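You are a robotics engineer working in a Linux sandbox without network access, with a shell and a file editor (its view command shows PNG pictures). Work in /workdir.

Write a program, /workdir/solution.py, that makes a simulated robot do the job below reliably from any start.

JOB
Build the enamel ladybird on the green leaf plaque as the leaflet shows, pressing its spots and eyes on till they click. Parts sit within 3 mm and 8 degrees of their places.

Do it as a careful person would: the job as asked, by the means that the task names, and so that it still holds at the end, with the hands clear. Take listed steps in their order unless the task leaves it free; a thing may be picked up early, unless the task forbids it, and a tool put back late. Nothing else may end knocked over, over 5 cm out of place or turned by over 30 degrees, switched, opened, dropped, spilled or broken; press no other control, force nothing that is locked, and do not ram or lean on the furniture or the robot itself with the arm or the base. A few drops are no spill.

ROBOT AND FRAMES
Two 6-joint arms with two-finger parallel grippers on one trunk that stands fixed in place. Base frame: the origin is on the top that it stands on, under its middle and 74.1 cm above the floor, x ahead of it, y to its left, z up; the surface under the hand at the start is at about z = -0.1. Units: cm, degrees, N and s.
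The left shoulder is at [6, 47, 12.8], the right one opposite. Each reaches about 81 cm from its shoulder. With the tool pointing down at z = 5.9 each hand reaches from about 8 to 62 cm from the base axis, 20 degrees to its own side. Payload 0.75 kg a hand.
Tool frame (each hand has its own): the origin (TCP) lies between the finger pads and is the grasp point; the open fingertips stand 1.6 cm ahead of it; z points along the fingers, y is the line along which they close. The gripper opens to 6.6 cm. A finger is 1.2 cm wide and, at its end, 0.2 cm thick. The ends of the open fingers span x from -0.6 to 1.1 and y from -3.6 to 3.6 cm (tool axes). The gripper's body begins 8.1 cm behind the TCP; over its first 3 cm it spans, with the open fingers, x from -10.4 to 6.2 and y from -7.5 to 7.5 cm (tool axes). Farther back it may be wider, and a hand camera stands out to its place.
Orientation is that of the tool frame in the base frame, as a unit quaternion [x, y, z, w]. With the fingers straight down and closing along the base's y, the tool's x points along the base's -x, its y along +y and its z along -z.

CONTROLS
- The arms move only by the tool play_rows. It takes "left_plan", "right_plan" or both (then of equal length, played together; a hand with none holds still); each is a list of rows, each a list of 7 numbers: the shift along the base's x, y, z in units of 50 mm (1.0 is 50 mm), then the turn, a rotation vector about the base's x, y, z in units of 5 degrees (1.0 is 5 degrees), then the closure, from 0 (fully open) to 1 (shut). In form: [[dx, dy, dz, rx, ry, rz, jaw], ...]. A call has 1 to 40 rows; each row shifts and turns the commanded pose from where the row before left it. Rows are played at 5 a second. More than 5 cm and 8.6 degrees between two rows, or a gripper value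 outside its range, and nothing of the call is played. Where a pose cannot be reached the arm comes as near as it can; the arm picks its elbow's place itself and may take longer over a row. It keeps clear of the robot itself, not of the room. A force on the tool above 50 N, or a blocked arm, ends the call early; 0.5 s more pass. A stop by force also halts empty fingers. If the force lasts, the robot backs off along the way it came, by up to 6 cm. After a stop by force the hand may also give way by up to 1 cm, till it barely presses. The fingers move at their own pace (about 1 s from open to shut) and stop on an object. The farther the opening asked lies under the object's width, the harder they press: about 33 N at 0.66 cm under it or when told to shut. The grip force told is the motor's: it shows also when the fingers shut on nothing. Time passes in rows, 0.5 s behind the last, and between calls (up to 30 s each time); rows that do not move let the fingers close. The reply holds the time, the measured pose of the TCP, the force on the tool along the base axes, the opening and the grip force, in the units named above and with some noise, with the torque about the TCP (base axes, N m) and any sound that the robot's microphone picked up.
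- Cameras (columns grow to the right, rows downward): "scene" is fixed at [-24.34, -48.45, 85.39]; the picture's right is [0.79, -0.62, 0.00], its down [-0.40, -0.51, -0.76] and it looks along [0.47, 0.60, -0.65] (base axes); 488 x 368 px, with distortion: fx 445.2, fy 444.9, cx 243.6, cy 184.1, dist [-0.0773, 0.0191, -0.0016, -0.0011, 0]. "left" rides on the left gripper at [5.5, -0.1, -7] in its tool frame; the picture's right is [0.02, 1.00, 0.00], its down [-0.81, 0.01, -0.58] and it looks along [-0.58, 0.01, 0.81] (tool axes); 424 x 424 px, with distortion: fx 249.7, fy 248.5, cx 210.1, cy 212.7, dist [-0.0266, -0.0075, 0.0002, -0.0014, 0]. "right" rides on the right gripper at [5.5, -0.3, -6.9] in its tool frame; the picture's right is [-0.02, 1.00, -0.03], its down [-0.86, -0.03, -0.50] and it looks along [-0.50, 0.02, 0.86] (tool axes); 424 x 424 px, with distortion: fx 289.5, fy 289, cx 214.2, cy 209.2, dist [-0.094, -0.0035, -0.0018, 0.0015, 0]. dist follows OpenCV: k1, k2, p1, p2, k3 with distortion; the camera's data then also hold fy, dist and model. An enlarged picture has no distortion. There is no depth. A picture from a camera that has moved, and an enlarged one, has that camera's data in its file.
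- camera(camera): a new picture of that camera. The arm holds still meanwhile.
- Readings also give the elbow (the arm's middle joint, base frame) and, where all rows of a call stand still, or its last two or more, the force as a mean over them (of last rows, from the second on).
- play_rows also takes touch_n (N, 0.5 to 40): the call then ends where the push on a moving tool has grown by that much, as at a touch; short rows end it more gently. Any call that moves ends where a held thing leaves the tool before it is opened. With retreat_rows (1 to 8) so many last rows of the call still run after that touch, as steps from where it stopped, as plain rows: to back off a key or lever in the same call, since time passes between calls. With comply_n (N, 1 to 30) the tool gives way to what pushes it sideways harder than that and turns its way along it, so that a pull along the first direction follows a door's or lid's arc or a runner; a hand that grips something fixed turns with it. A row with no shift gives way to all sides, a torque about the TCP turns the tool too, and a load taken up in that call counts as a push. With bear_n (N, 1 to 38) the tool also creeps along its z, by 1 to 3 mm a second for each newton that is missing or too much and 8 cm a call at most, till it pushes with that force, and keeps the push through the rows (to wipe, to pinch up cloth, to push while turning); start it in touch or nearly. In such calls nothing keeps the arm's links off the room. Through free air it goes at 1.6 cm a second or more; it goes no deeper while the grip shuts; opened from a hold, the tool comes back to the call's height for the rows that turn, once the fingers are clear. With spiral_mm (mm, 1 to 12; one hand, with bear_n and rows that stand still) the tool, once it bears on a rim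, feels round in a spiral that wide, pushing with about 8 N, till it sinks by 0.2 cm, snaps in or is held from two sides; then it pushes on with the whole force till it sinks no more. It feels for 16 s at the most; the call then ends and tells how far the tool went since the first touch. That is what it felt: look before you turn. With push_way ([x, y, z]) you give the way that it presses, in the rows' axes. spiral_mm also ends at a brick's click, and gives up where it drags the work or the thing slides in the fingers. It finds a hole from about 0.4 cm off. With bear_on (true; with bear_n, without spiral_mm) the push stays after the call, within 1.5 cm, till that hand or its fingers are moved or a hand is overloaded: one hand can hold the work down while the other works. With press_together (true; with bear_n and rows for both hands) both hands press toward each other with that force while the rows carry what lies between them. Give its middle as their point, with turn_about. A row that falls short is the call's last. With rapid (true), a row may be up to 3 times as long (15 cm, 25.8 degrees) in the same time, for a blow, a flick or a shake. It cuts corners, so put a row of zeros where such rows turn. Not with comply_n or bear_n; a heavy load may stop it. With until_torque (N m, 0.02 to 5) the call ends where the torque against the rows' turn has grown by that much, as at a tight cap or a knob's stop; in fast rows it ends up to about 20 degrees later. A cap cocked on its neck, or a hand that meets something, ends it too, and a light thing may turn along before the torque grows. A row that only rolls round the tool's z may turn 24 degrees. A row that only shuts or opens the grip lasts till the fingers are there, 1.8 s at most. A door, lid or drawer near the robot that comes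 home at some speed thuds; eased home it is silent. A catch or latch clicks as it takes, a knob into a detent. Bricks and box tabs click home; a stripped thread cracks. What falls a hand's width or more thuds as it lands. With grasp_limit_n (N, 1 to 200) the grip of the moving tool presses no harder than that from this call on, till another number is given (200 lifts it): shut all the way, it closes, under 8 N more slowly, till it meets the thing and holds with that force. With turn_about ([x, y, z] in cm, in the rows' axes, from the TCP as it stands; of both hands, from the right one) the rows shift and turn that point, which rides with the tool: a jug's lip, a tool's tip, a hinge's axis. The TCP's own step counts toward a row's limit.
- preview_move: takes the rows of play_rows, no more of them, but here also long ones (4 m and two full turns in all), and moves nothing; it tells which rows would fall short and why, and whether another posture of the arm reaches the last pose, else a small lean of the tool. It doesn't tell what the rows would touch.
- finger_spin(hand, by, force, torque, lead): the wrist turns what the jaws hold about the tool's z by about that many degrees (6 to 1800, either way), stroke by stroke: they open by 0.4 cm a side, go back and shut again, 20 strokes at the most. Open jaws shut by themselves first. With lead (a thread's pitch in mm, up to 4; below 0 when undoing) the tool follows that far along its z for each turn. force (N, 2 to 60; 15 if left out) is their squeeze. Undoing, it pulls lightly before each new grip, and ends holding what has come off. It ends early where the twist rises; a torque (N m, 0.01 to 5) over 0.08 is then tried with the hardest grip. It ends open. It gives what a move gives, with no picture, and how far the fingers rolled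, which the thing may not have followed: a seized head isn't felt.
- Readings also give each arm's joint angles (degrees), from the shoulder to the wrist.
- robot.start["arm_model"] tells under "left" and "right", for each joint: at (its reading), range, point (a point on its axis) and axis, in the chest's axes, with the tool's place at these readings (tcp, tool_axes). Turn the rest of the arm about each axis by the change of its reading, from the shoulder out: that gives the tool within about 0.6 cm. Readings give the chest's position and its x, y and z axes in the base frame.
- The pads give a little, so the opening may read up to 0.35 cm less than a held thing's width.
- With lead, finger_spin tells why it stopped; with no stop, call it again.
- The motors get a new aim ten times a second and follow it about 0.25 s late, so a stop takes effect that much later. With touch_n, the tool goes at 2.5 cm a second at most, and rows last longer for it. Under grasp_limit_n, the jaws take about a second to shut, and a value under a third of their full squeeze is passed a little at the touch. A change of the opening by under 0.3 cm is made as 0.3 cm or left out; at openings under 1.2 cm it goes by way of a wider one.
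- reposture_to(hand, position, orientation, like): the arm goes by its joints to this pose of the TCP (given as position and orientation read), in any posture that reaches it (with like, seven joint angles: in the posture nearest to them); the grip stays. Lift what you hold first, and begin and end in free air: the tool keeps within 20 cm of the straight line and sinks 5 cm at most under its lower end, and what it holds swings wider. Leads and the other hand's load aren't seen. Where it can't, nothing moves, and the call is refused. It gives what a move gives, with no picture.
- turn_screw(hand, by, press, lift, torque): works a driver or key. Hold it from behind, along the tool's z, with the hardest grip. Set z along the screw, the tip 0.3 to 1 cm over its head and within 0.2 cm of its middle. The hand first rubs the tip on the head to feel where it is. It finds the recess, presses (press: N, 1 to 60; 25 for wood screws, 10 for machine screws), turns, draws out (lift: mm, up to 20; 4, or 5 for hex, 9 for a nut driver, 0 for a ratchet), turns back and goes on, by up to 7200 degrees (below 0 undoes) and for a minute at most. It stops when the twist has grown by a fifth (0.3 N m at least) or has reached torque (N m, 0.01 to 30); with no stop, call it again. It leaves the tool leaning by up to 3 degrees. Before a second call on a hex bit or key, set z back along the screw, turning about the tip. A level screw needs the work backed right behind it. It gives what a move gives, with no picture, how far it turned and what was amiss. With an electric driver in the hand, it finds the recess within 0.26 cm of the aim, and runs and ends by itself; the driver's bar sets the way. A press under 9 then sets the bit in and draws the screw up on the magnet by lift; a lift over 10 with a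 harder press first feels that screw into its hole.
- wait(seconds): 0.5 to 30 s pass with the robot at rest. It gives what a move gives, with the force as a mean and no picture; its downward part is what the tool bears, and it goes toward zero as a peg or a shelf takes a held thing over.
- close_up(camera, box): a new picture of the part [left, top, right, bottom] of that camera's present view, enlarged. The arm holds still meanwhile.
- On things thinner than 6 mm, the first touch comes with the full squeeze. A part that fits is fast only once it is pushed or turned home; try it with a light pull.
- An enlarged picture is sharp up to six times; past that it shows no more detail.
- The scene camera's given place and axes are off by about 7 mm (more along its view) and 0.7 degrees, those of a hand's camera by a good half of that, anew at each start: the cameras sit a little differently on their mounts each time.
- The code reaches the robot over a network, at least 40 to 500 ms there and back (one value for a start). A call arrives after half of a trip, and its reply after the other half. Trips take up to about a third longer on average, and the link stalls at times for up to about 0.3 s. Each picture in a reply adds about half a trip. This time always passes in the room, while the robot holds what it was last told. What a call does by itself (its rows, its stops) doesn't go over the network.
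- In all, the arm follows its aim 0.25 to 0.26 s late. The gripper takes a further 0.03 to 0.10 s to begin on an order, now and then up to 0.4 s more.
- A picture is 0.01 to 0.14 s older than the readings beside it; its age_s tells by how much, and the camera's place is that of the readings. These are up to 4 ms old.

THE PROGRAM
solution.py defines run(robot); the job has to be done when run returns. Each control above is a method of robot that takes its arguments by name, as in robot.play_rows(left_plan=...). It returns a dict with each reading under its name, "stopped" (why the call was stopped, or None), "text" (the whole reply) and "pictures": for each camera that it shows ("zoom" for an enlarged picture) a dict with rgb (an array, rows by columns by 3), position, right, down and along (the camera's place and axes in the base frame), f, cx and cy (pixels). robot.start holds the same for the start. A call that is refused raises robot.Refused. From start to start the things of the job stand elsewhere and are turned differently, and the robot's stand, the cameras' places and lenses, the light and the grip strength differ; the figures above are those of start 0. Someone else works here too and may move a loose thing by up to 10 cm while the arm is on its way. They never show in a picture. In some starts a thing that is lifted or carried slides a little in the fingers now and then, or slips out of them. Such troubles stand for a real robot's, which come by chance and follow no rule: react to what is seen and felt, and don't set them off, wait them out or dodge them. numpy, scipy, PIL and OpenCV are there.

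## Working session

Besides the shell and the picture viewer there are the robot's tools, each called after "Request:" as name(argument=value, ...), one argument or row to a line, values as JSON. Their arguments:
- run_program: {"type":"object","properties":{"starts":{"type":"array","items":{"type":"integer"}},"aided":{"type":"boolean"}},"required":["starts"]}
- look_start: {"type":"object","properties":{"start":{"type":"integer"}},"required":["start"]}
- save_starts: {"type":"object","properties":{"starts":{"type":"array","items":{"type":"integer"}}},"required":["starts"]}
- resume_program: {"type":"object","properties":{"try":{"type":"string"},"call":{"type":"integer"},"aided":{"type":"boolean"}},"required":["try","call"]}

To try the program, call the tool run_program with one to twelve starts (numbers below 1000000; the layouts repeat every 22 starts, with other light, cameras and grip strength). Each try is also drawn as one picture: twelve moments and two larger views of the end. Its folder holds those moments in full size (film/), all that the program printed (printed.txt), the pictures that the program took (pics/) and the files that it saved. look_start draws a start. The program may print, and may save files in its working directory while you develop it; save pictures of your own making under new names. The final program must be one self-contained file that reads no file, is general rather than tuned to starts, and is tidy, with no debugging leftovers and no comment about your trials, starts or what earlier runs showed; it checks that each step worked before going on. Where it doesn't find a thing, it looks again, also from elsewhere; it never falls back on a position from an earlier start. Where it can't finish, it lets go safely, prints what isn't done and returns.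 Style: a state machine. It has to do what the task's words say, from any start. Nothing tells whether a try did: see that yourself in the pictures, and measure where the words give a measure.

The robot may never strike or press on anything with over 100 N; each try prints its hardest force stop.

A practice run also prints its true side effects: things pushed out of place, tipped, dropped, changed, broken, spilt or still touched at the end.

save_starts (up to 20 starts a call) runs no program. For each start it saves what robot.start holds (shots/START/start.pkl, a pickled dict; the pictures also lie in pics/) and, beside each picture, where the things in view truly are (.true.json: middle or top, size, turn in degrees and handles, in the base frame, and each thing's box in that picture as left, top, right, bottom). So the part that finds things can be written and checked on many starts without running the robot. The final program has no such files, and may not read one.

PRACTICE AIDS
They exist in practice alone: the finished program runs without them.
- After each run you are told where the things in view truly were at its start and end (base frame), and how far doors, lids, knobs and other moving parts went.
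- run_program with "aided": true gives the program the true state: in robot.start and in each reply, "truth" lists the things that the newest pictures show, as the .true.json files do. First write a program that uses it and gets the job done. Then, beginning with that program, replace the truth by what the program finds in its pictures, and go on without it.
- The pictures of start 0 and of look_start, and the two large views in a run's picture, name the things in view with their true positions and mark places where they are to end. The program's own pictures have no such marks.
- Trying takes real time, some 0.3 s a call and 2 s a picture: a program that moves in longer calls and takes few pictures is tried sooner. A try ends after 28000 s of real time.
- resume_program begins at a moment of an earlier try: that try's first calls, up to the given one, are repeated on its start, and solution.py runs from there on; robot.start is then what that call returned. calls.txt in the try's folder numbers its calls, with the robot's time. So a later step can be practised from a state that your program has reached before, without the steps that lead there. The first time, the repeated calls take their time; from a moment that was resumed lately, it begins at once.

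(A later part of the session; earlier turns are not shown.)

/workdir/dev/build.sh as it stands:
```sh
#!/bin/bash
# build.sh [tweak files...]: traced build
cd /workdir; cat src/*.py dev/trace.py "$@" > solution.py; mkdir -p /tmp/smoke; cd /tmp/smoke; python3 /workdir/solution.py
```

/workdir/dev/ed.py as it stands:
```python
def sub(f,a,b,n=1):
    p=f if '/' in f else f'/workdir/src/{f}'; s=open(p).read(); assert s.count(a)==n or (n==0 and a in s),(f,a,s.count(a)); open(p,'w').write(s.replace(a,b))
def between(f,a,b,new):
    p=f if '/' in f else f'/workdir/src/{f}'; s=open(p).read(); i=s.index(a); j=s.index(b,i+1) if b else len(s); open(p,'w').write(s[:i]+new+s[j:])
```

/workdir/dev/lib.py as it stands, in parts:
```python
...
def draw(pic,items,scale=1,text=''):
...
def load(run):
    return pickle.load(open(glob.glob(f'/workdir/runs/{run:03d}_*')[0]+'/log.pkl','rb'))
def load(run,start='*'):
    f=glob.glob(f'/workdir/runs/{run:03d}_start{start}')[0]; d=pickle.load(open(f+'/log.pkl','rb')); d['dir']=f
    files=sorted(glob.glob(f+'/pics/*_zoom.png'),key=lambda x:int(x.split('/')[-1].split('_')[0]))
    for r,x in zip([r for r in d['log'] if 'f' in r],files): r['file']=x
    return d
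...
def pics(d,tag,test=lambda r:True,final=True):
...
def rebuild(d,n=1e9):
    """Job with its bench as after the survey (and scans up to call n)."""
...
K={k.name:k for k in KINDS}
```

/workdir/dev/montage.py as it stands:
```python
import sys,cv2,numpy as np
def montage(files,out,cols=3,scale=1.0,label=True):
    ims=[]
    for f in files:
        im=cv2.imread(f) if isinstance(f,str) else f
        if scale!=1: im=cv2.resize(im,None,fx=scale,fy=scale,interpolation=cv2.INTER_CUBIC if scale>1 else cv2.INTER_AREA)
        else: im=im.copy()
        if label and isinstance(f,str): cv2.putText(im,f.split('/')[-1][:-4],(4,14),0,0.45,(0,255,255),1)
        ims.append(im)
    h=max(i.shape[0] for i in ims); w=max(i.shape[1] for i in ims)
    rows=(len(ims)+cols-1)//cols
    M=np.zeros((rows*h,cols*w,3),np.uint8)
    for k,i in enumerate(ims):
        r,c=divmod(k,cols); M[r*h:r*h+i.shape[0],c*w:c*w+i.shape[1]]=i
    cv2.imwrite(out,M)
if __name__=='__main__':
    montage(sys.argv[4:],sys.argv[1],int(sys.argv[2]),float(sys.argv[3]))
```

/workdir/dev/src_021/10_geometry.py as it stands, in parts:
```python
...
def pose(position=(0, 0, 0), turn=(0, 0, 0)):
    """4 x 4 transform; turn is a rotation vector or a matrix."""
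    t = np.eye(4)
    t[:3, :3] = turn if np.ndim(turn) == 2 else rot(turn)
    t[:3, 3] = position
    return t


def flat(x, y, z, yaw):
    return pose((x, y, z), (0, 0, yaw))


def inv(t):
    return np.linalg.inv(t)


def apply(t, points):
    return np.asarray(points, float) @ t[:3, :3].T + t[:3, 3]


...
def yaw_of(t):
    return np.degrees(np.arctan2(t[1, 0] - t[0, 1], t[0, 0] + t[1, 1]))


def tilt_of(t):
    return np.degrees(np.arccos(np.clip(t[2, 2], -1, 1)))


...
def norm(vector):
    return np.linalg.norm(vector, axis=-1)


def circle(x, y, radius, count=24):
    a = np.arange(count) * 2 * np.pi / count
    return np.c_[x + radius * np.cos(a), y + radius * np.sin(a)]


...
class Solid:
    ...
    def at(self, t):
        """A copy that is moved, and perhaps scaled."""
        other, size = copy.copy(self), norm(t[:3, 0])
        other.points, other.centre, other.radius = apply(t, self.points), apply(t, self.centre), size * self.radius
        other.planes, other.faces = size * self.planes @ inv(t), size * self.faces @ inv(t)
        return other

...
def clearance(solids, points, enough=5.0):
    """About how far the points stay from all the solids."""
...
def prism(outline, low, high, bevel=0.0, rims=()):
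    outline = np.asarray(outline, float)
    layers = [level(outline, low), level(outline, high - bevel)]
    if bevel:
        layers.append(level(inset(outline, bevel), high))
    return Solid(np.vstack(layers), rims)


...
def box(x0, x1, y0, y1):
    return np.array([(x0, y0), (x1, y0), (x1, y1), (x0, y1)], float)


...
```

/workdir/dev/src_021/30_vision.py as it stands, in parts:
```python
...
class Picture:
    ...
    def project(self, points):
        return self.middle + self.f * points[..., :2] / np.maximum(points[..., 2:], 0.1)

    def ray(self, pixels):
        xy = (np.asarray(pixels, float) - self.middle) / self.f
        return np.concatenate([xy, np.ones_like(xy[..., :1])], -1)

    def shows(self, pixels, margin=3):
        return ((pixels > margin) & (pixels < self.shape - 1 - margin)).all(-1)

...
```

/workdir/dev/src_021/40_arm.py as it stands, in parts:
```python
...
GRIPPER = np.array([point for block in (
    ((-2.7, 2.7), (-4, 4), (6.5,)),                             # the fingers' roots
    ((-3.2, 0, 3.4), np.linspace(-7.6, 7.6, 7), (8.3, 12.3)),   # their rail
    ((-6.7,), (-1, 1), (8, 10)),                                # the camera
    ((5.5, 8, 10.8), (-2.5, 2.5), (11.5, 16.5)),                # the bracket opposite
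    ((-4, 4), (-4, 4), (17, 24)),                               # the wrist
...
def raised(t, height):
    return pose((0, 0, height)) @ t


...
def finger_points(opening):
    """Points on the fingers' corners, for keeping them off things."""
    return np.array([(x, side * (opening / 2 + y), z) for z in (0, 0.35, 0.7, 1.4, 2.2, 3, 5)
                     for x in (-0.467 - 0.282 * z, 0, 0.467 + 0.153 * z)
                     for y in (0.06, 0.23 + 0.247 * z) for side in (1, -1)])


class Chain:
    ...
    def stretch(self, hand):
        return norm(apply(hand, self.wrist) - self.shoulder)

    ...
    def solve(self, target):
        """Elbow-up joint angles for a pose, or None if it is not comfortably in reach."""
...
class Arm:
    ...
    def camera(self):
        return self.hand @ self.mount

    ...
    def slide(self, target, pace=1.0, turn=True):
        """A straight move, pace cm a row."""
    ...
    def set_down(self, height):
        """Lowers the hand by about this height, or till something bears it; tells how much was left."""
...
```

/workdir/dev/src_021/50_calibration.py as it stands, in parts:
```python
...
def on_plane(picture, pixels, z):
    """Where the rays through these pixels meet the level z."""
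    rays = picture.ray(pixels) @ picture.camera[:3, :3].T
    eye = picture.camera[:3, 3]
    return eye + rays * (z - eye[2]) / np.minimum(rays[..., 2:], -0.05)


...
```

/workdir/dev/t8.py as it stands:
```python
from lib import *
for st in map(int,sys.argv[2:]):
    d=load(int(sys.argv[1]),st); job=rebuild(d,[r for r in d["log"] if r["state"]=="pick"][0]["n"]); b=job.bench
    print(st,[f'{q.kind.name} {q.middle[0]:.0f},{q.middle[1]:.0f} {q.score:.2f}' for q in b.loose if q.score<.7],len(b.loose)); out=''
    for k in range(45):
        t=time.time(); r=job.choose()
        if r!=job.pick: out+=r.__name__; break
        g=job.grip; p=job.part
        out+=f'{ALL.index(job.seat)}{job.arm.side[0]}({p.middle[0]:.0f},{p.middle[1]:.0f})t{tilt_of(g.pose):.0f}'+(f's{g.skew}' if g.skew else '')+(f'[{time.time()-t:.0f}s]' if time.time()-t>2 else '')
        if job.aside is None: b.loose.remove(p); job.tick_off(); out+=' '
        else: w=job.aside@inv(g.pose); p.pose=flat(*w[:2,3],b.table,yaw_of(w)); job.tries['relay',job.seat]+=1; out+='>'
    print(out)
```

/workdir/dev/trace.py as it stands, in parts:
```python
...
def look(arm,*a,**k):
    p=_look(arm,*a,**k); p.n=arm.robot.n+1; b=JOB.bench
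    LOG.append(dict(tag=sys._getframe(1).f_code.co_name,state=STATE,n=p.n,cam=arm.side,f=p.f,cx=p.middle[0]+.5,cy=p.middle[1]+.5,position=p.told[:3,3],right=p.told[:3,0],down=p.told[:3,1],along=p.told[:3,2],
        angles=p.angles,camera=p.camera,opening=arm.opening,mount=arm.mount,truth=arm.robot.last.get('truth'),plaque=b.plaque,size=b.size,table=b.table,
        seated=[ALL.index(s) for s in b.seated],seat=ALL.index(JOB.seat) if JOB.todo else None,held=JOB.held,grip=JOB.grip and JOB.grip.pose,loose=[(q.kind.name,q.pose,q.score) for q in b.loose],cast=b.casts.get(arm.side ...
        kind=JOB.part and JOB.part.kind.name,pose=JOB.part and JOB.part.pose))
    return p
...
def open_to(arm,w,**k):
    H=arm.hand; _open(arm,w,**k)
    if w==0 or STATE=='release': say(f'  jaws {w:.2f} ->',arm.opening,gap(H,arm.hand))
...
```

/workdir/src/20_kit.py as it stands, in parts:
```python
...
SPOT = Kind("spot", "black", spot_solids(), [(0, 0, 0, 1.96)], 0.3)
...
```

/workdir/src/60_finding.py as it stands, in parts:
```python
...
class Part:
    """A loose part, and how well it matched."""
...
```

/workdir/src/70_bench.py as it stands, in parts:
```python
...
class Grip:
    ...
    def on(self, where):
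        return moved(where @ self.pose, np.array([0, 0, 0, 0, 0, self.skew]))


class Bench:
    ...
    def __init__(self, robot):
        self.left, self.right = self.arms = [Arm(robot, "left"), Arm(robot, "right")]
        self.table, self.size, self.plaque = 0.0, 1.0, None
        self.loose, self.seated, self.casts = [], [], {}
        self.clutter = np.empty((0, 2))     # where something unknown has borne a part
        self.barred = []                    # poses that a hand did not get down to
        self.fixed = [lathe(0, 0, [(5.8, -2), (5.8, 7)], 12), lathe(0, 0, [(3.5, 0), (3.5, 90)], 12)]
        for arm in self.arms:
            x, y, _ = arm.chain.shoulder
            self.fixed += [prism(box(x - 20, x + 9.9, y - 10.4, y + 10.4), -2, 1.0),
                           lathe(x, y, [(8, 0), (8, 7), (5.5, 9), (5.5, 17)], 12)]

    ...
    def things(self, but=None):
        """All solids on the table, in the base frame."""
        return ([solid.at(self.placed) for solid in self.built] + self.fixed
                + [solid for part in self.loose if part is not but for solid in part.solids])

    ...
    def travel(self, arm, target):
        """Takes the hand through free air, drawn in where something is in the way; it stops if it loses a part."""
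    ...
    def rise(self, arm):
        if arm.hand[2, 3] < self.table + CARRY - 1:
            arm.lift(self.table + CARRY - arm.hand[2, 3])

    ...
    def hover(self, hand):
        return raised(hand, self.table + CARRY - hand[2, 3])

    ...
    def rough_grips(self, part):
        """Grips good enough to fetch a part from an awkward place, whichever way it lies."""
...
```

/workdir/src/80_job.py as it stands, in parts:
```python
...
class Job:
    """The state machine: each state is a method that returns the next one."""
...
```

View /workdir/view/m.png

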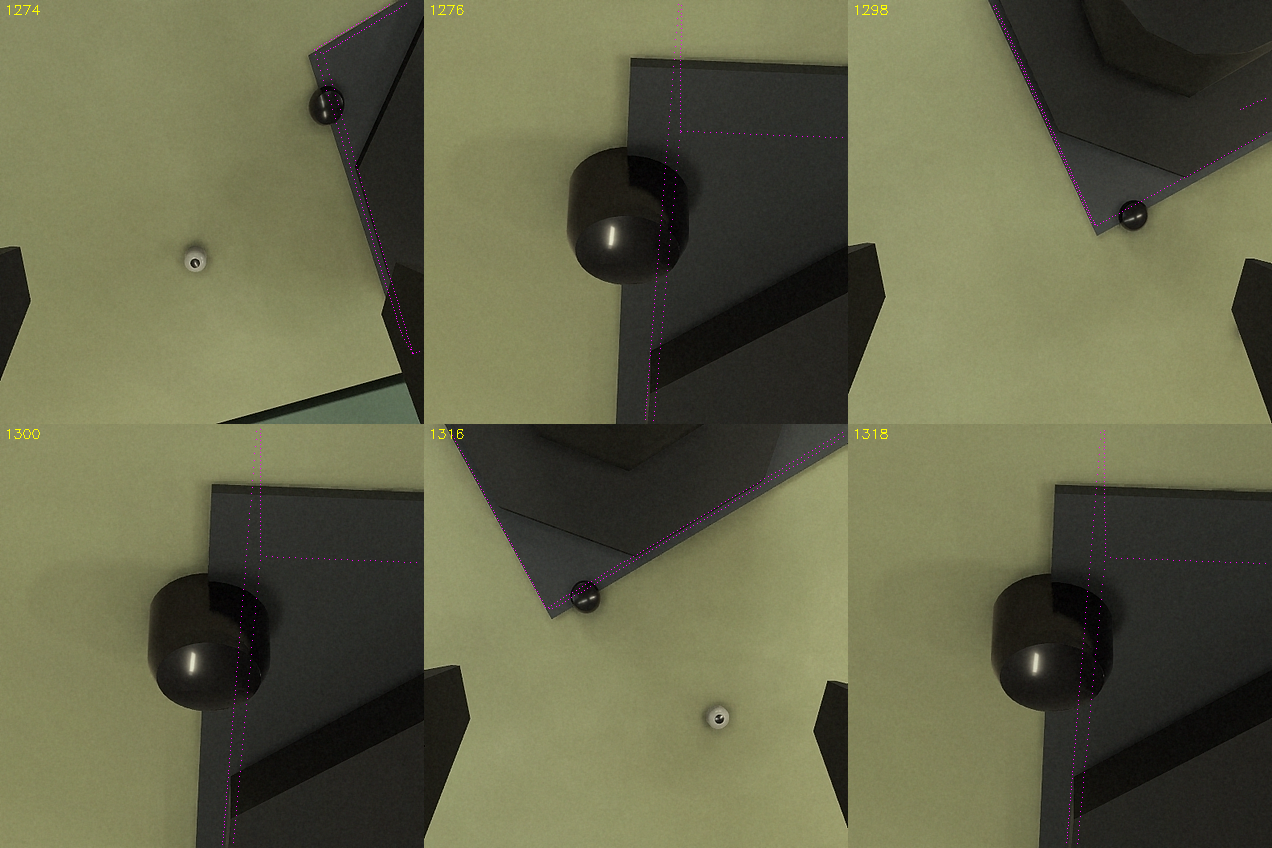

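```bash
cd /workdir/dev && grep -c preview ../runs/022_start132/calls.txt; grep -n preview ../runs/022_start132/calls.txt | cut -c1-200 | head -5; cat > t17.py <<'E'
from lib import *
d=load(22,132); job=rebuild(d,1246); b=job.bench; arm=b.left
print(arm.chain.range, arm.chain.wrist)
part=[q for q in b.loose if q.kind is SPOT][0]; print(part.middle); things=b.things(part)
C=collections.Counter(); out=[]
for g in b.rough_grips(part):
    hand=g.on(part.pose); fingers, gripper = apply(hand, finger_points(g.opening)), apply(hand, GRIPPER)
    tips = clearance(things, fingers, 0.5)
    body = min(clearance(b.fixed + things, gripper, 3), gripper[:, 2].min() - b.table, clearance(b.fixed, apply(b.hover(hand), GRIPPER), 3))
    j=arm.chain.solve(hand); j2=arm.chain.solve(b.hover(hand))
    C[bool(tips>.1),bool(body>.8),j is not None,j2 is not None]+=1
    if j is not None: out.append((round(yaw_of(hand)),round(tilt_of(hand)),round(hand[2,3]-b.table,2),round(tips,2),round(body,1),round(arm.chain.stretch(hand),1),j.round(),j2 is not None))
print(C)
for o in out[::6][:40]: print(*o)
E
python3 t17.py
```

```text
18
941:941 1426.1 s preview_move
980:980 1477.7 s preview_move
1074:1074 1615.9 s preview_move
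1075:1075 1616.2 s preview_move
1158:1158 1751.8 s preview_move
[[-175.  175.]
 [-104.   70.]
 [   2.  178.]
 [-175.  175.]
 [-105.  126.]
 [-175.  175.]] [ 0.238 -0.003 21.873]
[16.553 39.091  0.557]
Counter({(False, False, True, True): 436, (False, True, True, True): 140, (False, False, False, True): 128, (False, False, False, False): 50, (False, True, False, False): 40, (False, True, False, True): 16, (True, False, True, True): 4, (True, False, False, True): 2})
0 0 0.27 -0.02 -0.2 16.3 [ 36. -28. 160.   0.  48.  36.] True
0 18 0.34 0.03 2.4 20.8 [ 25. -13. 151.   9.  58.  19.] True
0 18 0.34 -0.04 -2.9 12.2 [ 62. -40. 168. -22.  45.  77.] True
0 36 0.47 -0.06 3 25.1 [ 19.   3. 142.  12.  70.  11.] True
0 44 0.52 -0.08 1.3 26.9 [ 17.   9. 138.  12.  75.   9.] True
180 0 0.47 0.07 -1.2 16.1 [  38.  -30.  160.   -0.   49. -143.] True
180 18 0.54 0.05 -3.0 12.1 [  65.  -41.  168.  -23.   47. -101.] True
180 18 0.54 0.03 0.5 20.5 [  25.  -14.  152.    9.   59. -161.] True
15 0 0.47 -0.28 -1.6 16.3 [ 36. -29. 160.   0.  49.  51.] True
15 18 0.54 -0.34 0.7 20.0 [ 20. -15. 153.  12.  58.  27.] True
15 18 0.54 -0.23 -3.8 13.5 [ 65. -35. 165. -24.  49.  96.] True
15 36 0.47 -0.46 -4.8 12.4 [ 97. -23. 168. -40.  58. 141.] True
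15 44 0.52 -0.26 1.3 25.5 [  9.   8. 141.  17.  73.  13.] True
-165 0 0.27 -0.37 -1.8 16.0 [  38.  -29.  161.   -0.   49. -127.] True
-165 18 0.34 -0.28 -3.9 13.3 [ 68. -34. 166. -24.  48. -81.] True
-165 18 0.34 -0.44 0.5 19.7 [  21.  -16.  153.   12.   58. -152.] True
-165 36 0.47 -0.4 -4.9 12.4 [ 99. -21. 168. -40.  57. -37.] True
-165 36 0.47 -0.36 1.8 23.6 [  12.   -0.  145.   17.   69. -164.] True
30 0 0.27 -0.7 -2.4 16.2 [ 36. -29. 160.   0.  48.  66.] True
30 18 0.34 -0.62 -0.8 18.9 [ 15. -17. 155.  15.  56.  35.] True
30 18 0.34 -0.6 -3.2 14.7 [ 66. -29. 163. -23.  50. 111.] True
30 36 0.47 -0.57 1.0 22.2 [  4.  -2. 148.  21.  66.  20.] True
30 36 0.47 -0.46 -3.1 15.1 [ 91. -16. 162. -36.  59. 147.] True
30 44 0.52 -0.57 -3.3 15.8 [ 98.  -7. 161. -38.  63. 157.] True
-150 0 0.67 -0.43 -2.4 16.3 [  38.  -30.  160.   -0.   50. -112.] True
-150 18 0.74 -0.51 -3.0 14.9 [ 68. -30. 163. -23.  52. -67.] True
-150 18 0.74 -0.36 -0.8 18.9 [  16.  -19.  155.   15.   57. -143.] True
-150 36 0.47 -0.42 -3.1 15.2 [ 92. -14. 162. -36.  59. -32.] True
-150 44 0.52 -0.54 -3.3 15.9 [ 99.  -6. 161. -38.  62. -22.] True
-150 44 0.52 -0.45 1.1 23.5 [   1.    4.  146.   23.   71. -164.] True
45 0 0.47 -0.63 -1.8 16.2 [ 36. -29. 160.   0.  49.  81.] True
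45 18 0.54 -0.55 -1.7 17.8 [ 11. -20. 157.  18.  55.  44.] True
45 18 0.54 -0.63 -1.9 16.2 [ 64. -25. 160. -21.  53. 123.] True
45 36 0.47 -0.72 -1.7 17.6 [ 84. -10. 158. -31.  61. 151.] True
45 44 0.52 -0.58 -0.1 21.5 [ -7.   3. 150.  27.  68.  18.] True
-135 0 0.27 -0.83 -1.8 16.1 [ 38. -29. 160.  -0.  48. -97.] True
-135 18 0.34 -0.88 -2.0 16.2 [ 66. -24. 160. -21.  52. -55.] True
-135 18 0.34 -0.76 -1.7 17.5 [  13.  -21.  158.   19.   55. -135.] True
-135 36 0.47 -0.72 -1.8 17.7 [ 85.  -9. 157. -31.  61. -28.] True
-135 36 0.47 -0.63 -0.7 20.0 [  -2.   -6.  153.   26.   64. -156.] True
```

```bash
cd /workdir/dev && python3 - <<'E'
from lib import *
d=load(22,132); P={p.n:p for p in pics(d,'view',lambda r:r['n'] in(1274,1276,1298,1316,1300))}
def tri(obs):
    A=np.zeros((3,3));b=np.zeros(3)
    for n,u in obs:
        p=P[n]; r=p.camera[:3,:3]@p.ray(u); r/=norm(r); M=np.eye(3)-np.outer(r,r); A+=M; b+=M@p.camera[:3,3]
    return np.linalg.solve(A,b)-[6,47,0]
print(tri([(1298,(209,130)),(1316,(76,83))]),tri([(1298,(337,176)),(1316,(216,132)),(1274,(358,168)),(1276,(226,395))]))
print(tri([(1298,(249,235)),(1316,(128,194)),(1274,(309,56)),(1276,(206,68))]),tri([(1298,(342,96)),(1316,(205,45))]),tri([(1298,(268,72)),(1316,(132,22))]))
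print(on_plane(P[1276],np.array([207,58.]),0)-[6,47,0],on_plane(P[1276],np.array([227,352.]),0.3)-[6,47,0])
ims=[]
for st in (132,138,136):
    d=load(22,st); job=rebuild(d,200); b=job.bench
    for p in pics(d,'view|survey|loose'):
        q=apply(inv(p.camera),[11,44,3]); u=p.project(q)
        if q[2]>0 and p.shows(u,10): 
            p.rgb=(255*(p.rgb/255.)**.5).astype(np.uint8); ims.append(draw(p,[(b.fixed[2:4],inv(p.camera))],text=f'{st} {p.n}'))
print(len(ims)); montage(ims[:6],'/workdir/view/m.png',3)
E
```

```text
[  3.871 -10.057  -0.079] [ 9.964 -3.977  0.937]
[ 10.559 -10.494   0.034] [ 6.019 -2.38   1.297] [ 2.785 -5.483 -0.285]
[ 10.612 -10.653   0.   ] [10.017 -4.267  0.3  ]
8
```

View /workdir/view/m.png

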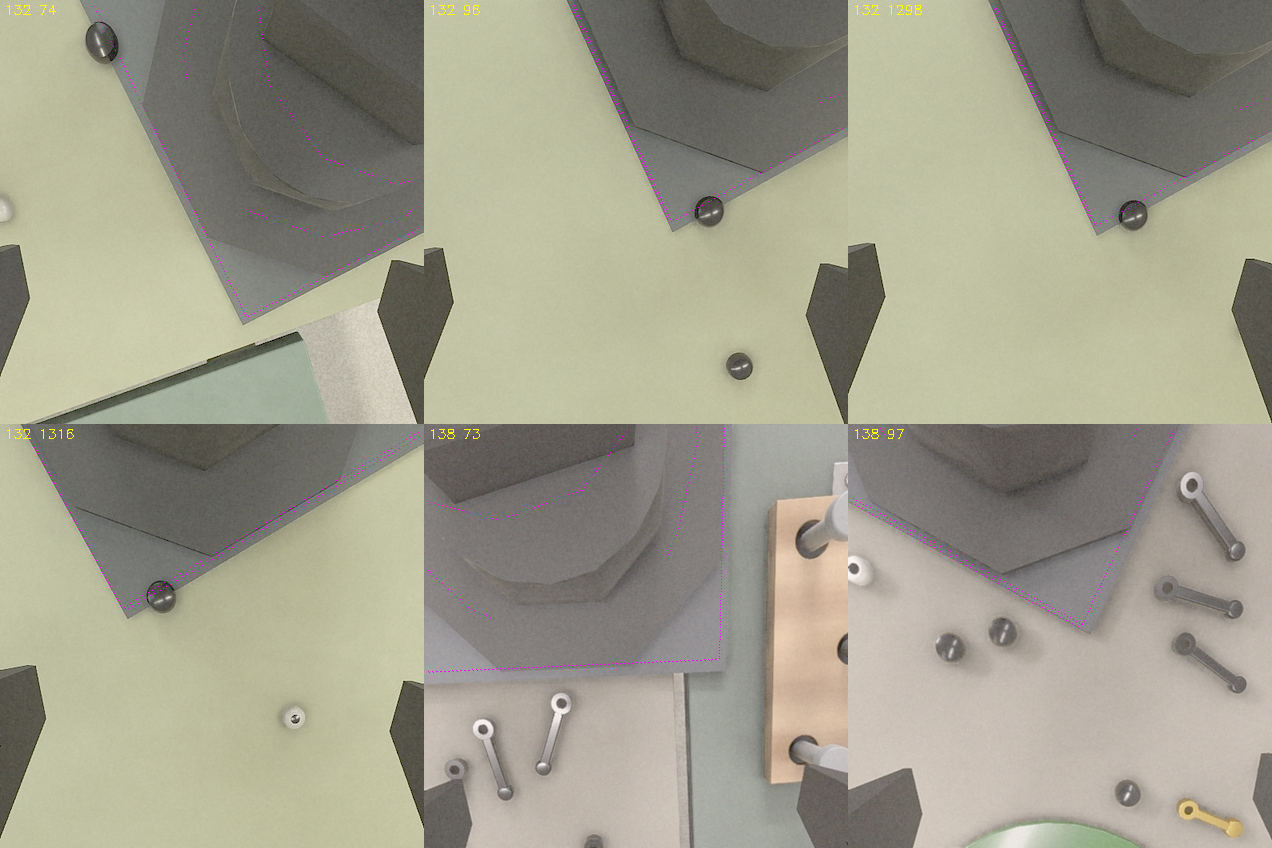

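```bash
cd /workdir/dev && python3 - <<'E'
from lib import *
import json
for f in sorted(glob.glob('/workdir/runs/0[12][0-9]_start*/log.pkl')):
    d=pickle.load(open(f,'rb')); L=[r for r in d['log'] if r.get('state')=='pick' and 'loose' in r]
    if not L: continue
    r=L[0]
    for k,w,s in r['loose']:
        p=Part(K[k],w,r['size'],s); P=apply(p.placed,p.kind.points)[:,:2]; o=abs(abs(P)-[6,47]).max(1).min()-10.55
        if o<.8: print(f.split('/')[-2],k,p.middle,round(o,2),round(r['table'],2))
E
cat > tw_plate.py <<'E'
def tweak(job):
    def probe(job):
        b=job.bench; arm=b.left
        for x,y in ((15.4,37.6),(18,35)):
            H=flat(x,y,b.table,0)@pose(turn=(0,18,0))
            b.travel(arm,b.hover(H)); arm.open_to(0); arm.slide(raised(H,2.2),.5)
            print('table',b.table,'at',x,y,'left',arm.set_down(arm.hand[2,3]-b.table-.2),arm.hand[:3,3],arm.force); arm.look(); b.rise(arm)
        return job.finish
    Job.survey=probe
E
./build.sh dev/tw_plate.py
```

```text
021_start113 spot [17.399 43.889  0.363] -0.1 -0.3
021_start119 eye [17.73  40.435 -0.174] 0.42 -0.78
021_start123 spot [18.144 36.123  0.433] 0.62 -0.25
021_start125 spot [16.438 36.895  0.425] -0.98 -0.31
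022_start129 spot [16.097 35.606  0.072] -0.12 -0.61
022_start130 spot [17.919 38.247  0.428] 0.33 -0.3
022_start132 spot [16.553 39.091  0.557] -0.94 -0.11
```

Request:
run_program(
  starts=[136],
  aided=true,
)

```text
start 136: the program ran to its end; ended at 160 s after 82 calls; force stops 0; side effects: none; picture: runs/023_start136/film.png
truly, at the start (base frame, cm): leaf plaque middle [29.2, 19.1, 0.8], turned -78.0 degrees; ladybird leg middle [26.7, 55.2, -0.5], turned 3.0 degrees; ladybird leg middle [28.7, 49.7, -0.5], turned 25.0 degrees; ladybird leg middle [27.0, 42.0, -0.5], turned -23.0 degrees; ladybird leg middle [40.8, 54.5, -0.5], turned -7.0 degrees; ladybird leg middle [39.1, 50.5, -0.5], turned 18.0 degrees; ladybird leg middle [39.5, 44.0, -0.5], turned -10.0 degrees; ladybird feeler middle [32.0, -10.8, -0.5], turned -66.0 degrees; ladybird feeler middle [39.8, 40.8, -0.5], turned -2.0 degrees; right wing case middle [22.2, -10.6, -0.4], turned -76.0 degrees; left wing case middle [16.8, 4.3, -0.4], turned -80.0 degrees; ladybird collar middle [30.8, 3.1, -0.4], turned -123.0 degrees; ladybird head middle [30.8, 36.5, -0.4], turned -19.0 degrees; ladybird spot middle [21.2, 54.3, -0.3], turned 88.0 degrees; ladybird spot middle [22.6, 39.8, -0.3], turned 73.0 degrees; ladybird spot middle [49.7, -11.5, -0.3], turned 65.0 degrees
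truly, at the end (base frame, cm): leaf plaque middle [29.2, 19.1, 0.8], turned -78.0 degrees; ladybird leg middle [26.7, 55.2, -0.5], turned 3.0 degrees; ladybird leg middle [28.7, 49.7, -0.5], turned 25.0 degrees; ladybird leg middle [27.0, 42.0, -0.5], turned -23.0 degrees; ladybird leg middle [40.8, 54.5, -0.5], turned -7.0 degrees; ladybird leg middle [39.1, 50.5, -0.5], turned 18.0 degrees; ladybird leg middle [39.5, 44.0, -0.5], turned -10.0 degrees; ladybird feeler middle [32.0, -10.8, -0.5], turned -66.0 degrees; ladybird feeler middle [39.8, 40.8, -0.5], turned -2.0 degrees; right wing case middle [22.2, -10.6, -0.4], turned -76.0 degrees; left wing case middle [16.8, 4.3, -0.4], turned -80.0 degrees; ladybird collar middle [30.8, 3.1, -0.4], turned -123.0 degrees; ladybird head middle [30.8, 36.5, -0.4], turned -19.0 degrees; ladybird spot middle [21.2, 54.3, -0.3], turned 88.0 degrees; ladybird spot middle [22.6, 39.8, -0.3], turned 73.0 degrees; ladybird spot middle [49.7, -11.5, -0.3], turned 65.0 degrees
table -0.9061759360635145 at 15.4 37.6 left 3.0667123165424583 [15.1  37.75  4.02] [ 0.4  1.  -4.8]
table -0.9061759360635145 at 18 35 left 0.030092532234101466 [17.96 35.15 -0.74] [-2.   2.3  1.6]
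Not done: 6 x leg still to be fitted.
Not done: 2 x feeler still to be fitted.
Not done: 1 x left wing case still to be fitted.
Not done: 1 x right wing case still to be fitted.
Not done: 1 x collar still to be fitted.
Not done: 1 x head still to be fitted.
Not done: 6 x spot still to be fitted.
Not done: 2 x eye still to be fitted.
90s real
```

```bash
cd /workdir/runs && tail -22 023_start136/trace.txt | cut -c1-420; for s in 021_start125 021_start113 022_start129; do grep -A9 -E "left \[ *1[5-7]\.[0-9]* +(3[5-9]|4[0-9])" $s/trace.txt | cut -c1-260; done
```

```text
[0] 0s prepare (0, 'leg')
[15] 13s find_plaque (0, 'leg')
[17] 16s calibrate (0, 'leg')
[ 1.05  0.28 -0.47 -1.67 -0.69  1.52 -0.18  0.26 -0.38 -0.03  0.04  0.   -0.53 -0.14 -0.01  0.94  0.53  1.93  0.15  0.54 -0.25 -0.47 -0.22 -0.11 -0.91  0.96 29.38 18.9  11.39] [ 5.  8.  4.  2.  3.  5.  4.  3.  2.  6.  2.  2.  2.  9.  4. 15.  3.  5.  3. 21.]
  SOUND 56 left hand out of reach, approached as far as the arm can: row 14 (row 14: the arm would meet the robot's body; short by 0.5 cm and 0.0 degrees)
  jaws 0.00 -> 0.0 [-0.07 -0.06 -0.1   0.07  0.31 -0.14]
  SOUND 58 left hand out of reach, approached as far as the arm can: row 13 (row 13: the arm would meet the robot's body; short by 0.5 cm and 0.0 degrees)
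  SOUND 59 left hand out of reach, approached as far as the arm can: row 1 (row 1: the arm would meet the robot's body; short by 0.3 cm and 0.0 degrees)
  SOUND 60 left hand out of reach, approached as far as the arm can: row 1 (row 1: the arm would meet the robot's body; short by 0.4 cm and 0.0 degrees)
  SOUND 61 left hand out of reach, approached as far as the arm can: row 1 (row 1: the arm would meet the robot's body; short by 0.4 cm and 0.0 degrees)
  SOUND 62 left hand out of reach, approached as far as the arm can: row 1 (row 1: the arm would meet the robot's body; short by 0.4 cm and 0.0 degrees)
  SOUND 63 left hand out of reach, approached as far as the arm can: row 1 (row 1: the arm would meet the robot's body; short by 0.4 cm and 0.0 degrees)
  jaws 0.00 -> 0.0 [ 0.01 -0.01 -0.01  0.01  0.02 -0.  ]
[80] 88s finish (0, 'leg')
[82] 90s report (0, 'leg')
   left [16.44 36.9   0.43] yaw -30 grip -30 tilt 24 at [-0.09  0.05  0.44] skew 0 open 3.5 [13.91 11.95]
[1419] 1957s pick (17, 'spot')
  #1423 _sight_loose sup 0.84/82 x [ 0.01 -0.01  0.02]
  #1426 _sight_loose sup 0.79/107 x [-0.03 -0.    0.03]
  lower gate 1.00: 1@181 10@136 8@113 7@101 5@86 7@74 9@58 7@43 8@33 4@16 6@4 turned [ 0.17 -0.03  0.25] stretch 25
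  #1437 _sight_loose sup 0.88/112 x [0.01 0.02 0.02]
  jaws 0.00 -> 1.94 [ 0.03  0.01 -0.06 -0.12  0.   -0.1 ]
[1440] 1972s lay_aside (17, 'spot')
[1456] 1988s choose (17, 'spot')
   left [14.23 12.06  0.44] yaw 60 grip 0 tilt 0 at [0.   0.   0.32] skew 0 open 3.5 None
   left [17.4  43.89  0.36] yaw 0 grip 0 tilt 24 at [-0.1   0.    0.41] skew 0 open 3.3 [13.91 12.05]
[1385] 1582s pick (17, 'spot')
  #1389 _sight_loose sup 0.71/85 x [ 0.02  0.05 -0.01]
  #1392 _sight_loose sup 0.61/131 x [-0.    0.03  0.01]
  lower gate 1.00: 4@181 22@138 14@114 28@95 6@89 13@81 1@71 1@66 6@60 13@54 18@24 13@-2 turned [0.06 0.98 0.24] stretch 22
  #1405 _sight_loose sup 0.58/139 x [ 0.01 -0.03  0.03]
  jaws 0.00 -> 1.78 [-0.01  0.   -0.   -0.02 -0.04  0.06]
[1408] 1599s lay_aside (17, 'spot')
[1418] 1613s choose (17, 'spot')
   left [13.94 11.98  0.37] yaw -30 grip 0 tilt 0 at [0.   0.   0.29] skew 0 open 3.3 None
   left [16.1  35.61  0.07] yaw -60 grip -60 tilt 12 at [-0.03  0.05  0.35] skew 0 open 3.3 [13.95 12.  ]
[1185] 1297s pick (16, 'spot')
  #1189 _sight_loose sup 0.60/182 x [ 0.08 -0.    0.04]
  #1192 _sight_loose sup 0.72/236 x [0.01 0.02 0.01]
  lower gate 1.00: 13@169 13@131 7@103 10@83 9@63 10@42 8@15 5@-5 turned [-0.04  0.22 -0.23] stretch 22
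  #1200 _sight_loose sup 0.82/247 x [ 0.   -0.03  0.04]
  jaws 0.00 -> 1.79 [-0.05  0.02 -0.01  0.12  0.09 -0.05]
[1203] 1316s lay_aside (16, 'spot')
[1219] 1337s choose (16, 'spot')
   left [13.83 11.99  0.07] yaw 60 grip 0 tilt 0 at [0.   0.   0.29] skew 0 open 3.3 None
```

```bash
cd /workdir/dev && python3 - <<'E'
from ed import *
sub('70_bench.py','''            self.fixed += [prism(box(x - 20, x + 9.9, y - 10.4, y + 10.4), -2, 1.0),
''','''            self.fixed += [prism(circle(0, 0, 10.8, 8), -2, 1.0).at(flat(x, y, 0, 22.5)),
''')
E
python3 t8.py 22 132; cd ../runs; grep -B7 -A3 "relocate" 022_start109/trace.txt 022_start118/trace.txt -h | cut -c1-230; echo; grep -B9 -A12 "STOP" 022_start134/trace.txt | cut -c1-230; echo;  grep -B3 -A8 "STOP" 022_start127/trace.txt | cut -c1-200; grep -h "out of reach" 022*/trace.txt | cut -c1-220
```

```text
132 [] 20
0l(43,36)t0 1l(41,46)t0 2l(56,39)t0 3l(41,43)t0 4l(47,53)t0 5l(58,49)t0 6l(50,33)t0 7l(35,34)t12 8l(28,1)t0 9r(22,-11)t0>9l(14,0)t0 10r(44,-2)t24>10l(16,0)t0 11r(33,-9)t0>11l(16,0)t0 12l(42,29)t0 13l(27,37)t0 14r(41,-13)t0>14l(16,0)t0 15r(45,-13)t0>15l(16,0)t0 16l(17,39)t24>16l(14,12)t0 17r(51,-3)t24>17l(16,-0)t0 18l(27,44)t0 19r(38,-5)t0>19l(16,0)t0 finish
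   right [ 39.64 -10.13  -0.09] yaw -107 grip 90 tilt 0 at [5.85 0.   0.38] skew 0 open 5.0 [16.  0.]
[874] 1069s pick (11, 'head')
  #879 _sight_loose sup 0.95/251 x [ 0.03 -0.02  0.02  0.12]
  #882 _sight_loose sup 0.95/282 x [ 0.   -0.04 -0.01 -0.14]
  lower gate 1.00: 10@181 14@141 21@101 11@94 10@86 1@80 2@75 13@66 15@67 15@67 14@59 5@49 8@45 8@45 6@30 16@-1 turned [-0.8   0.56 -0.56] stretch 51
  #899 _sight_loose sup 0.95/291 x [-0.01  0.01  0.02 -0.01]
  jaws 0.00 -> 0.0 [ 0.08  0.21  0.24  0.37 -0.08 -0.11]
[900] 1091s relocate (11, 'head')
  #908 scan sup 0.97/214 x [ 0.04  0.02  0.01 -0.73]
   2 ['eye 27,36 0.99', 'eye 37,-3 0.91', 'head 39,-10 0.97', 'spot 19,30 0.97', 'spot 21,41 0.98', 'spot 16,20 0.88', 'spot 47,-9 0.94', 'spot 49,-15 0.95', 'spot 40,-22 0.87']
[907] 1099s choose (11, 'head')
--
[812] 861s choose (10, 'collar')
   left [15.65 -0.54 -0.29] yaw 0 grip -90 tilt 0 at [3.19 0.   0.57] skew 0 open 3.4 None
[812] 861s pick (10, 'collar')
  #817 _sight_loose sup 0.98/168 x [-0.14  0.04  0.01 -0.07]
  #820 _sight_loose sup 0.97/185 x [ 0.02  0.03  0.01 -0.  ]
  lower gate 1.00: 8@203 3@161 19@119 5@115 7@105 12@100 8@99 4@98 8@95 3@82 10@61 8@60 11@39 6@28 7@28 12@29 15@28 23@26 24@27 16@19 14@-5 turned [0.8  0.15 0.59] stretch 49
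  #842 _sight_loose sup 0.95/189 x [-0.01  0.    0.04  0.05]
[842] 880s relocate (10, 'collar')
  #852 scan sup 0.94/242 x [ 0.12  0.03 -0.05  0.06]
   2 ['collar 16,-0 0.94', 'eye 19,33 0.93', 'eye 49,0 0.94', 'head 33,-14 0.97', 'spot 23,44 0.94', 'spot 21,39 0.95', 'spot 26,32 0.86', 'spot 41,1 0.86', 'spot 63,-6 0.75', 'spot 46,-18 0.87']
[851] 893s choose (10, 'collar')

  #354 fitted sup 0.93/133 x [-0.11 -0.01  0.02  0.15  0.11  0.  ]
  #354 fitted sup 0.86/118 x [ -0.04  -0.     0.35   0.25 -13.78  -0.09]
  #355 _sight_plaque sup 0.90/331 x [ 0.03 -0.01 -0.06  0.16]
  #358 fitted sup 0.95/131 x [-0.11 -0.02  0.02  0.08  0.02  0.02]
  #358 fitted sup 0.84/117 x [ -0.02   0.01   0.24   1.05 -13.41  -0.04]
  #359 _sight_plaque sup 0.84/275 x [ 0.    0.01 -0.07  0.03]
  lower gate 0.74: 4@127 7@117 10@80 13@65 5@37 5@17 5@-16 turned [ 0.59  0.8  -0.44] stretch 55
[365] 435s release (3, 'leg')
  jaws 1.42 -> 1.48 [ 0.02 -0.1  -0.11 -0.25 -0.23 -0.08]
  STOP 367 stopped in row 7 (left hand): the held thing left the tool; the commanded pose is now the measured one
[368] 440s check (3, 'leg')
  #371 _sight_plaque sup 0.83/552 x [-0.01 -0.01 -0.04 -0.08]
  #372 check sup 0.87/238 x [0.01 0.05 0.21 1.1  0.97 0.46]
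[371] 442s tick_off (3, 'leg')
[371] 442s choose (4, 'leg')
   left [52.12 30.48  0.47] yaw -19 grip 180 tilt 12 at [1.71 0.   0.39] skew 0 open 2.1 [14.7 12. ]
[371] 442s pick (4, 'leg')
  #375 _sight_loose sup 0.86/176 x [-0.16  0.28  0.01 -0.73]
  #378 _sight_loose sup 0.89/210 x [ 0.02 -0.01  0.06 -0.06]
  lower gate 1.00: 7@187 13@142 19@112 17@87 4@77 8@73 16@65 9@64 5@59 2@47 11@46 1@32 3@15 5@-1 turned [-0.03 -0.08 -0.08] stretch 46
  #393 _sight_loose sup 0.83/223 x [-0.02  0.02  0.03 -0.13]
  jaws 0.00 -> 0.61 [-0.16  0.04 -0.14  0.11  0.42  0.09]

  lower gate 1.00: 19@182 18@130 26@96 7@80 11@74 11@73 1@61 14@41 14@28 14@13 5@1 turned [ 0.83  0.15 -0.37] stretch 49
  #705 _sight_loose sup 1.00/204 x [-0.   -0.04  0.03 -0.  ]
  jaws 0.00 -> 5.7 [ 0.01  0.01 -0.04  0.04 -0.05  0.04]
  STOP 708 stopped in row 8 (left hand): the held thing left the tool; the commanded pose is now the measured one
[708] 736s lost (9, 'right wing case')
[708] 736s find_fallen (9, 'right wing case')
  #715 fallen 0.89 0.72 [15.46  0.29  0.03] tilt 0 truth [] 0s
[720] 763s choose (9, 'right wing case')
   left [15.46  0.29  0.03] yaw -13 grip 0 tilt 0 at [-2.54 -2.99  0.44] skew 0 open 6.6 None
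[720] 763s pick (9, 'right wing case')
  #725 _sight_loose sup 0.98/184 x [-0.   -0.03  0.02 -0.1 ]
  #728 _sight_loose sup 0.99/196 x [ 0.01 -0.02  0.01  0.01]
--
  #1300 _sight_loose sup 0.88/261 x [ 0.01 -0.04  0.04]
  jaws 0.00 -> 1.88 [-0.03  0.03 -0.02  0.02 -0.04 -0.06]
[1303] 1413s lay_aside (17, 'spot')
  STOP 1304 stopped in row 9 (left hand): the held thing left the tool; the commanded pose is now the measured one
  SOUND 1304 heard: thud
  jaws 0.00 -> 0.0 [0. 0. 0. 0. 0. 0.]
[1305] 1415s lost (17, 'spot')
[1305] 1415s find_fallen (17, 'spot')
  #1311 fallen 0.91 0.92 [22.55 38.68  0.03] tilt 1 truth [] 0s
[1314] 1433s choose (17, 'spot')
   left [22.55 38.68  0.03] yaw -28 grip -30 tilt 0 at [0.   0.   0.32] skew 0 open 3.5 None
[1315] 1434s pick (17, 'spot')
  SOUND 119 left hand out of reach, approached as far as the arm can: row 26 (row 26: joint 5 at its end (1 is at the shoulder); short by 0.5 cm and 5.0 degrees)
  SOUND 120 left hand out of reach, approached as far as the arm can: row 4 (row 4: joint 5 at its end (1 is at the shoulder); short by 0.3 cm and 3.0 degrees)
  SOUND 1102 left hand out of reach, approached as far as the arm can: row 1 (row 1: the arm would meet the robot's body; short by 0.5 cm and 0.0 degrees)
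  SOUND 1415 right hand out of reach, approached as far as the arm can: row 28 (row 28: joint 5 at its end (1 is at the shoulder); short by 0.5 cm and 5.0 degrees)
  SOUND 1351 right hand out of reach, approached as far as the arm can: row 34 (row 34: joint 5 at its end (1 is at the shoulder); short by 0.7 cm and 5.0 degrees)
```

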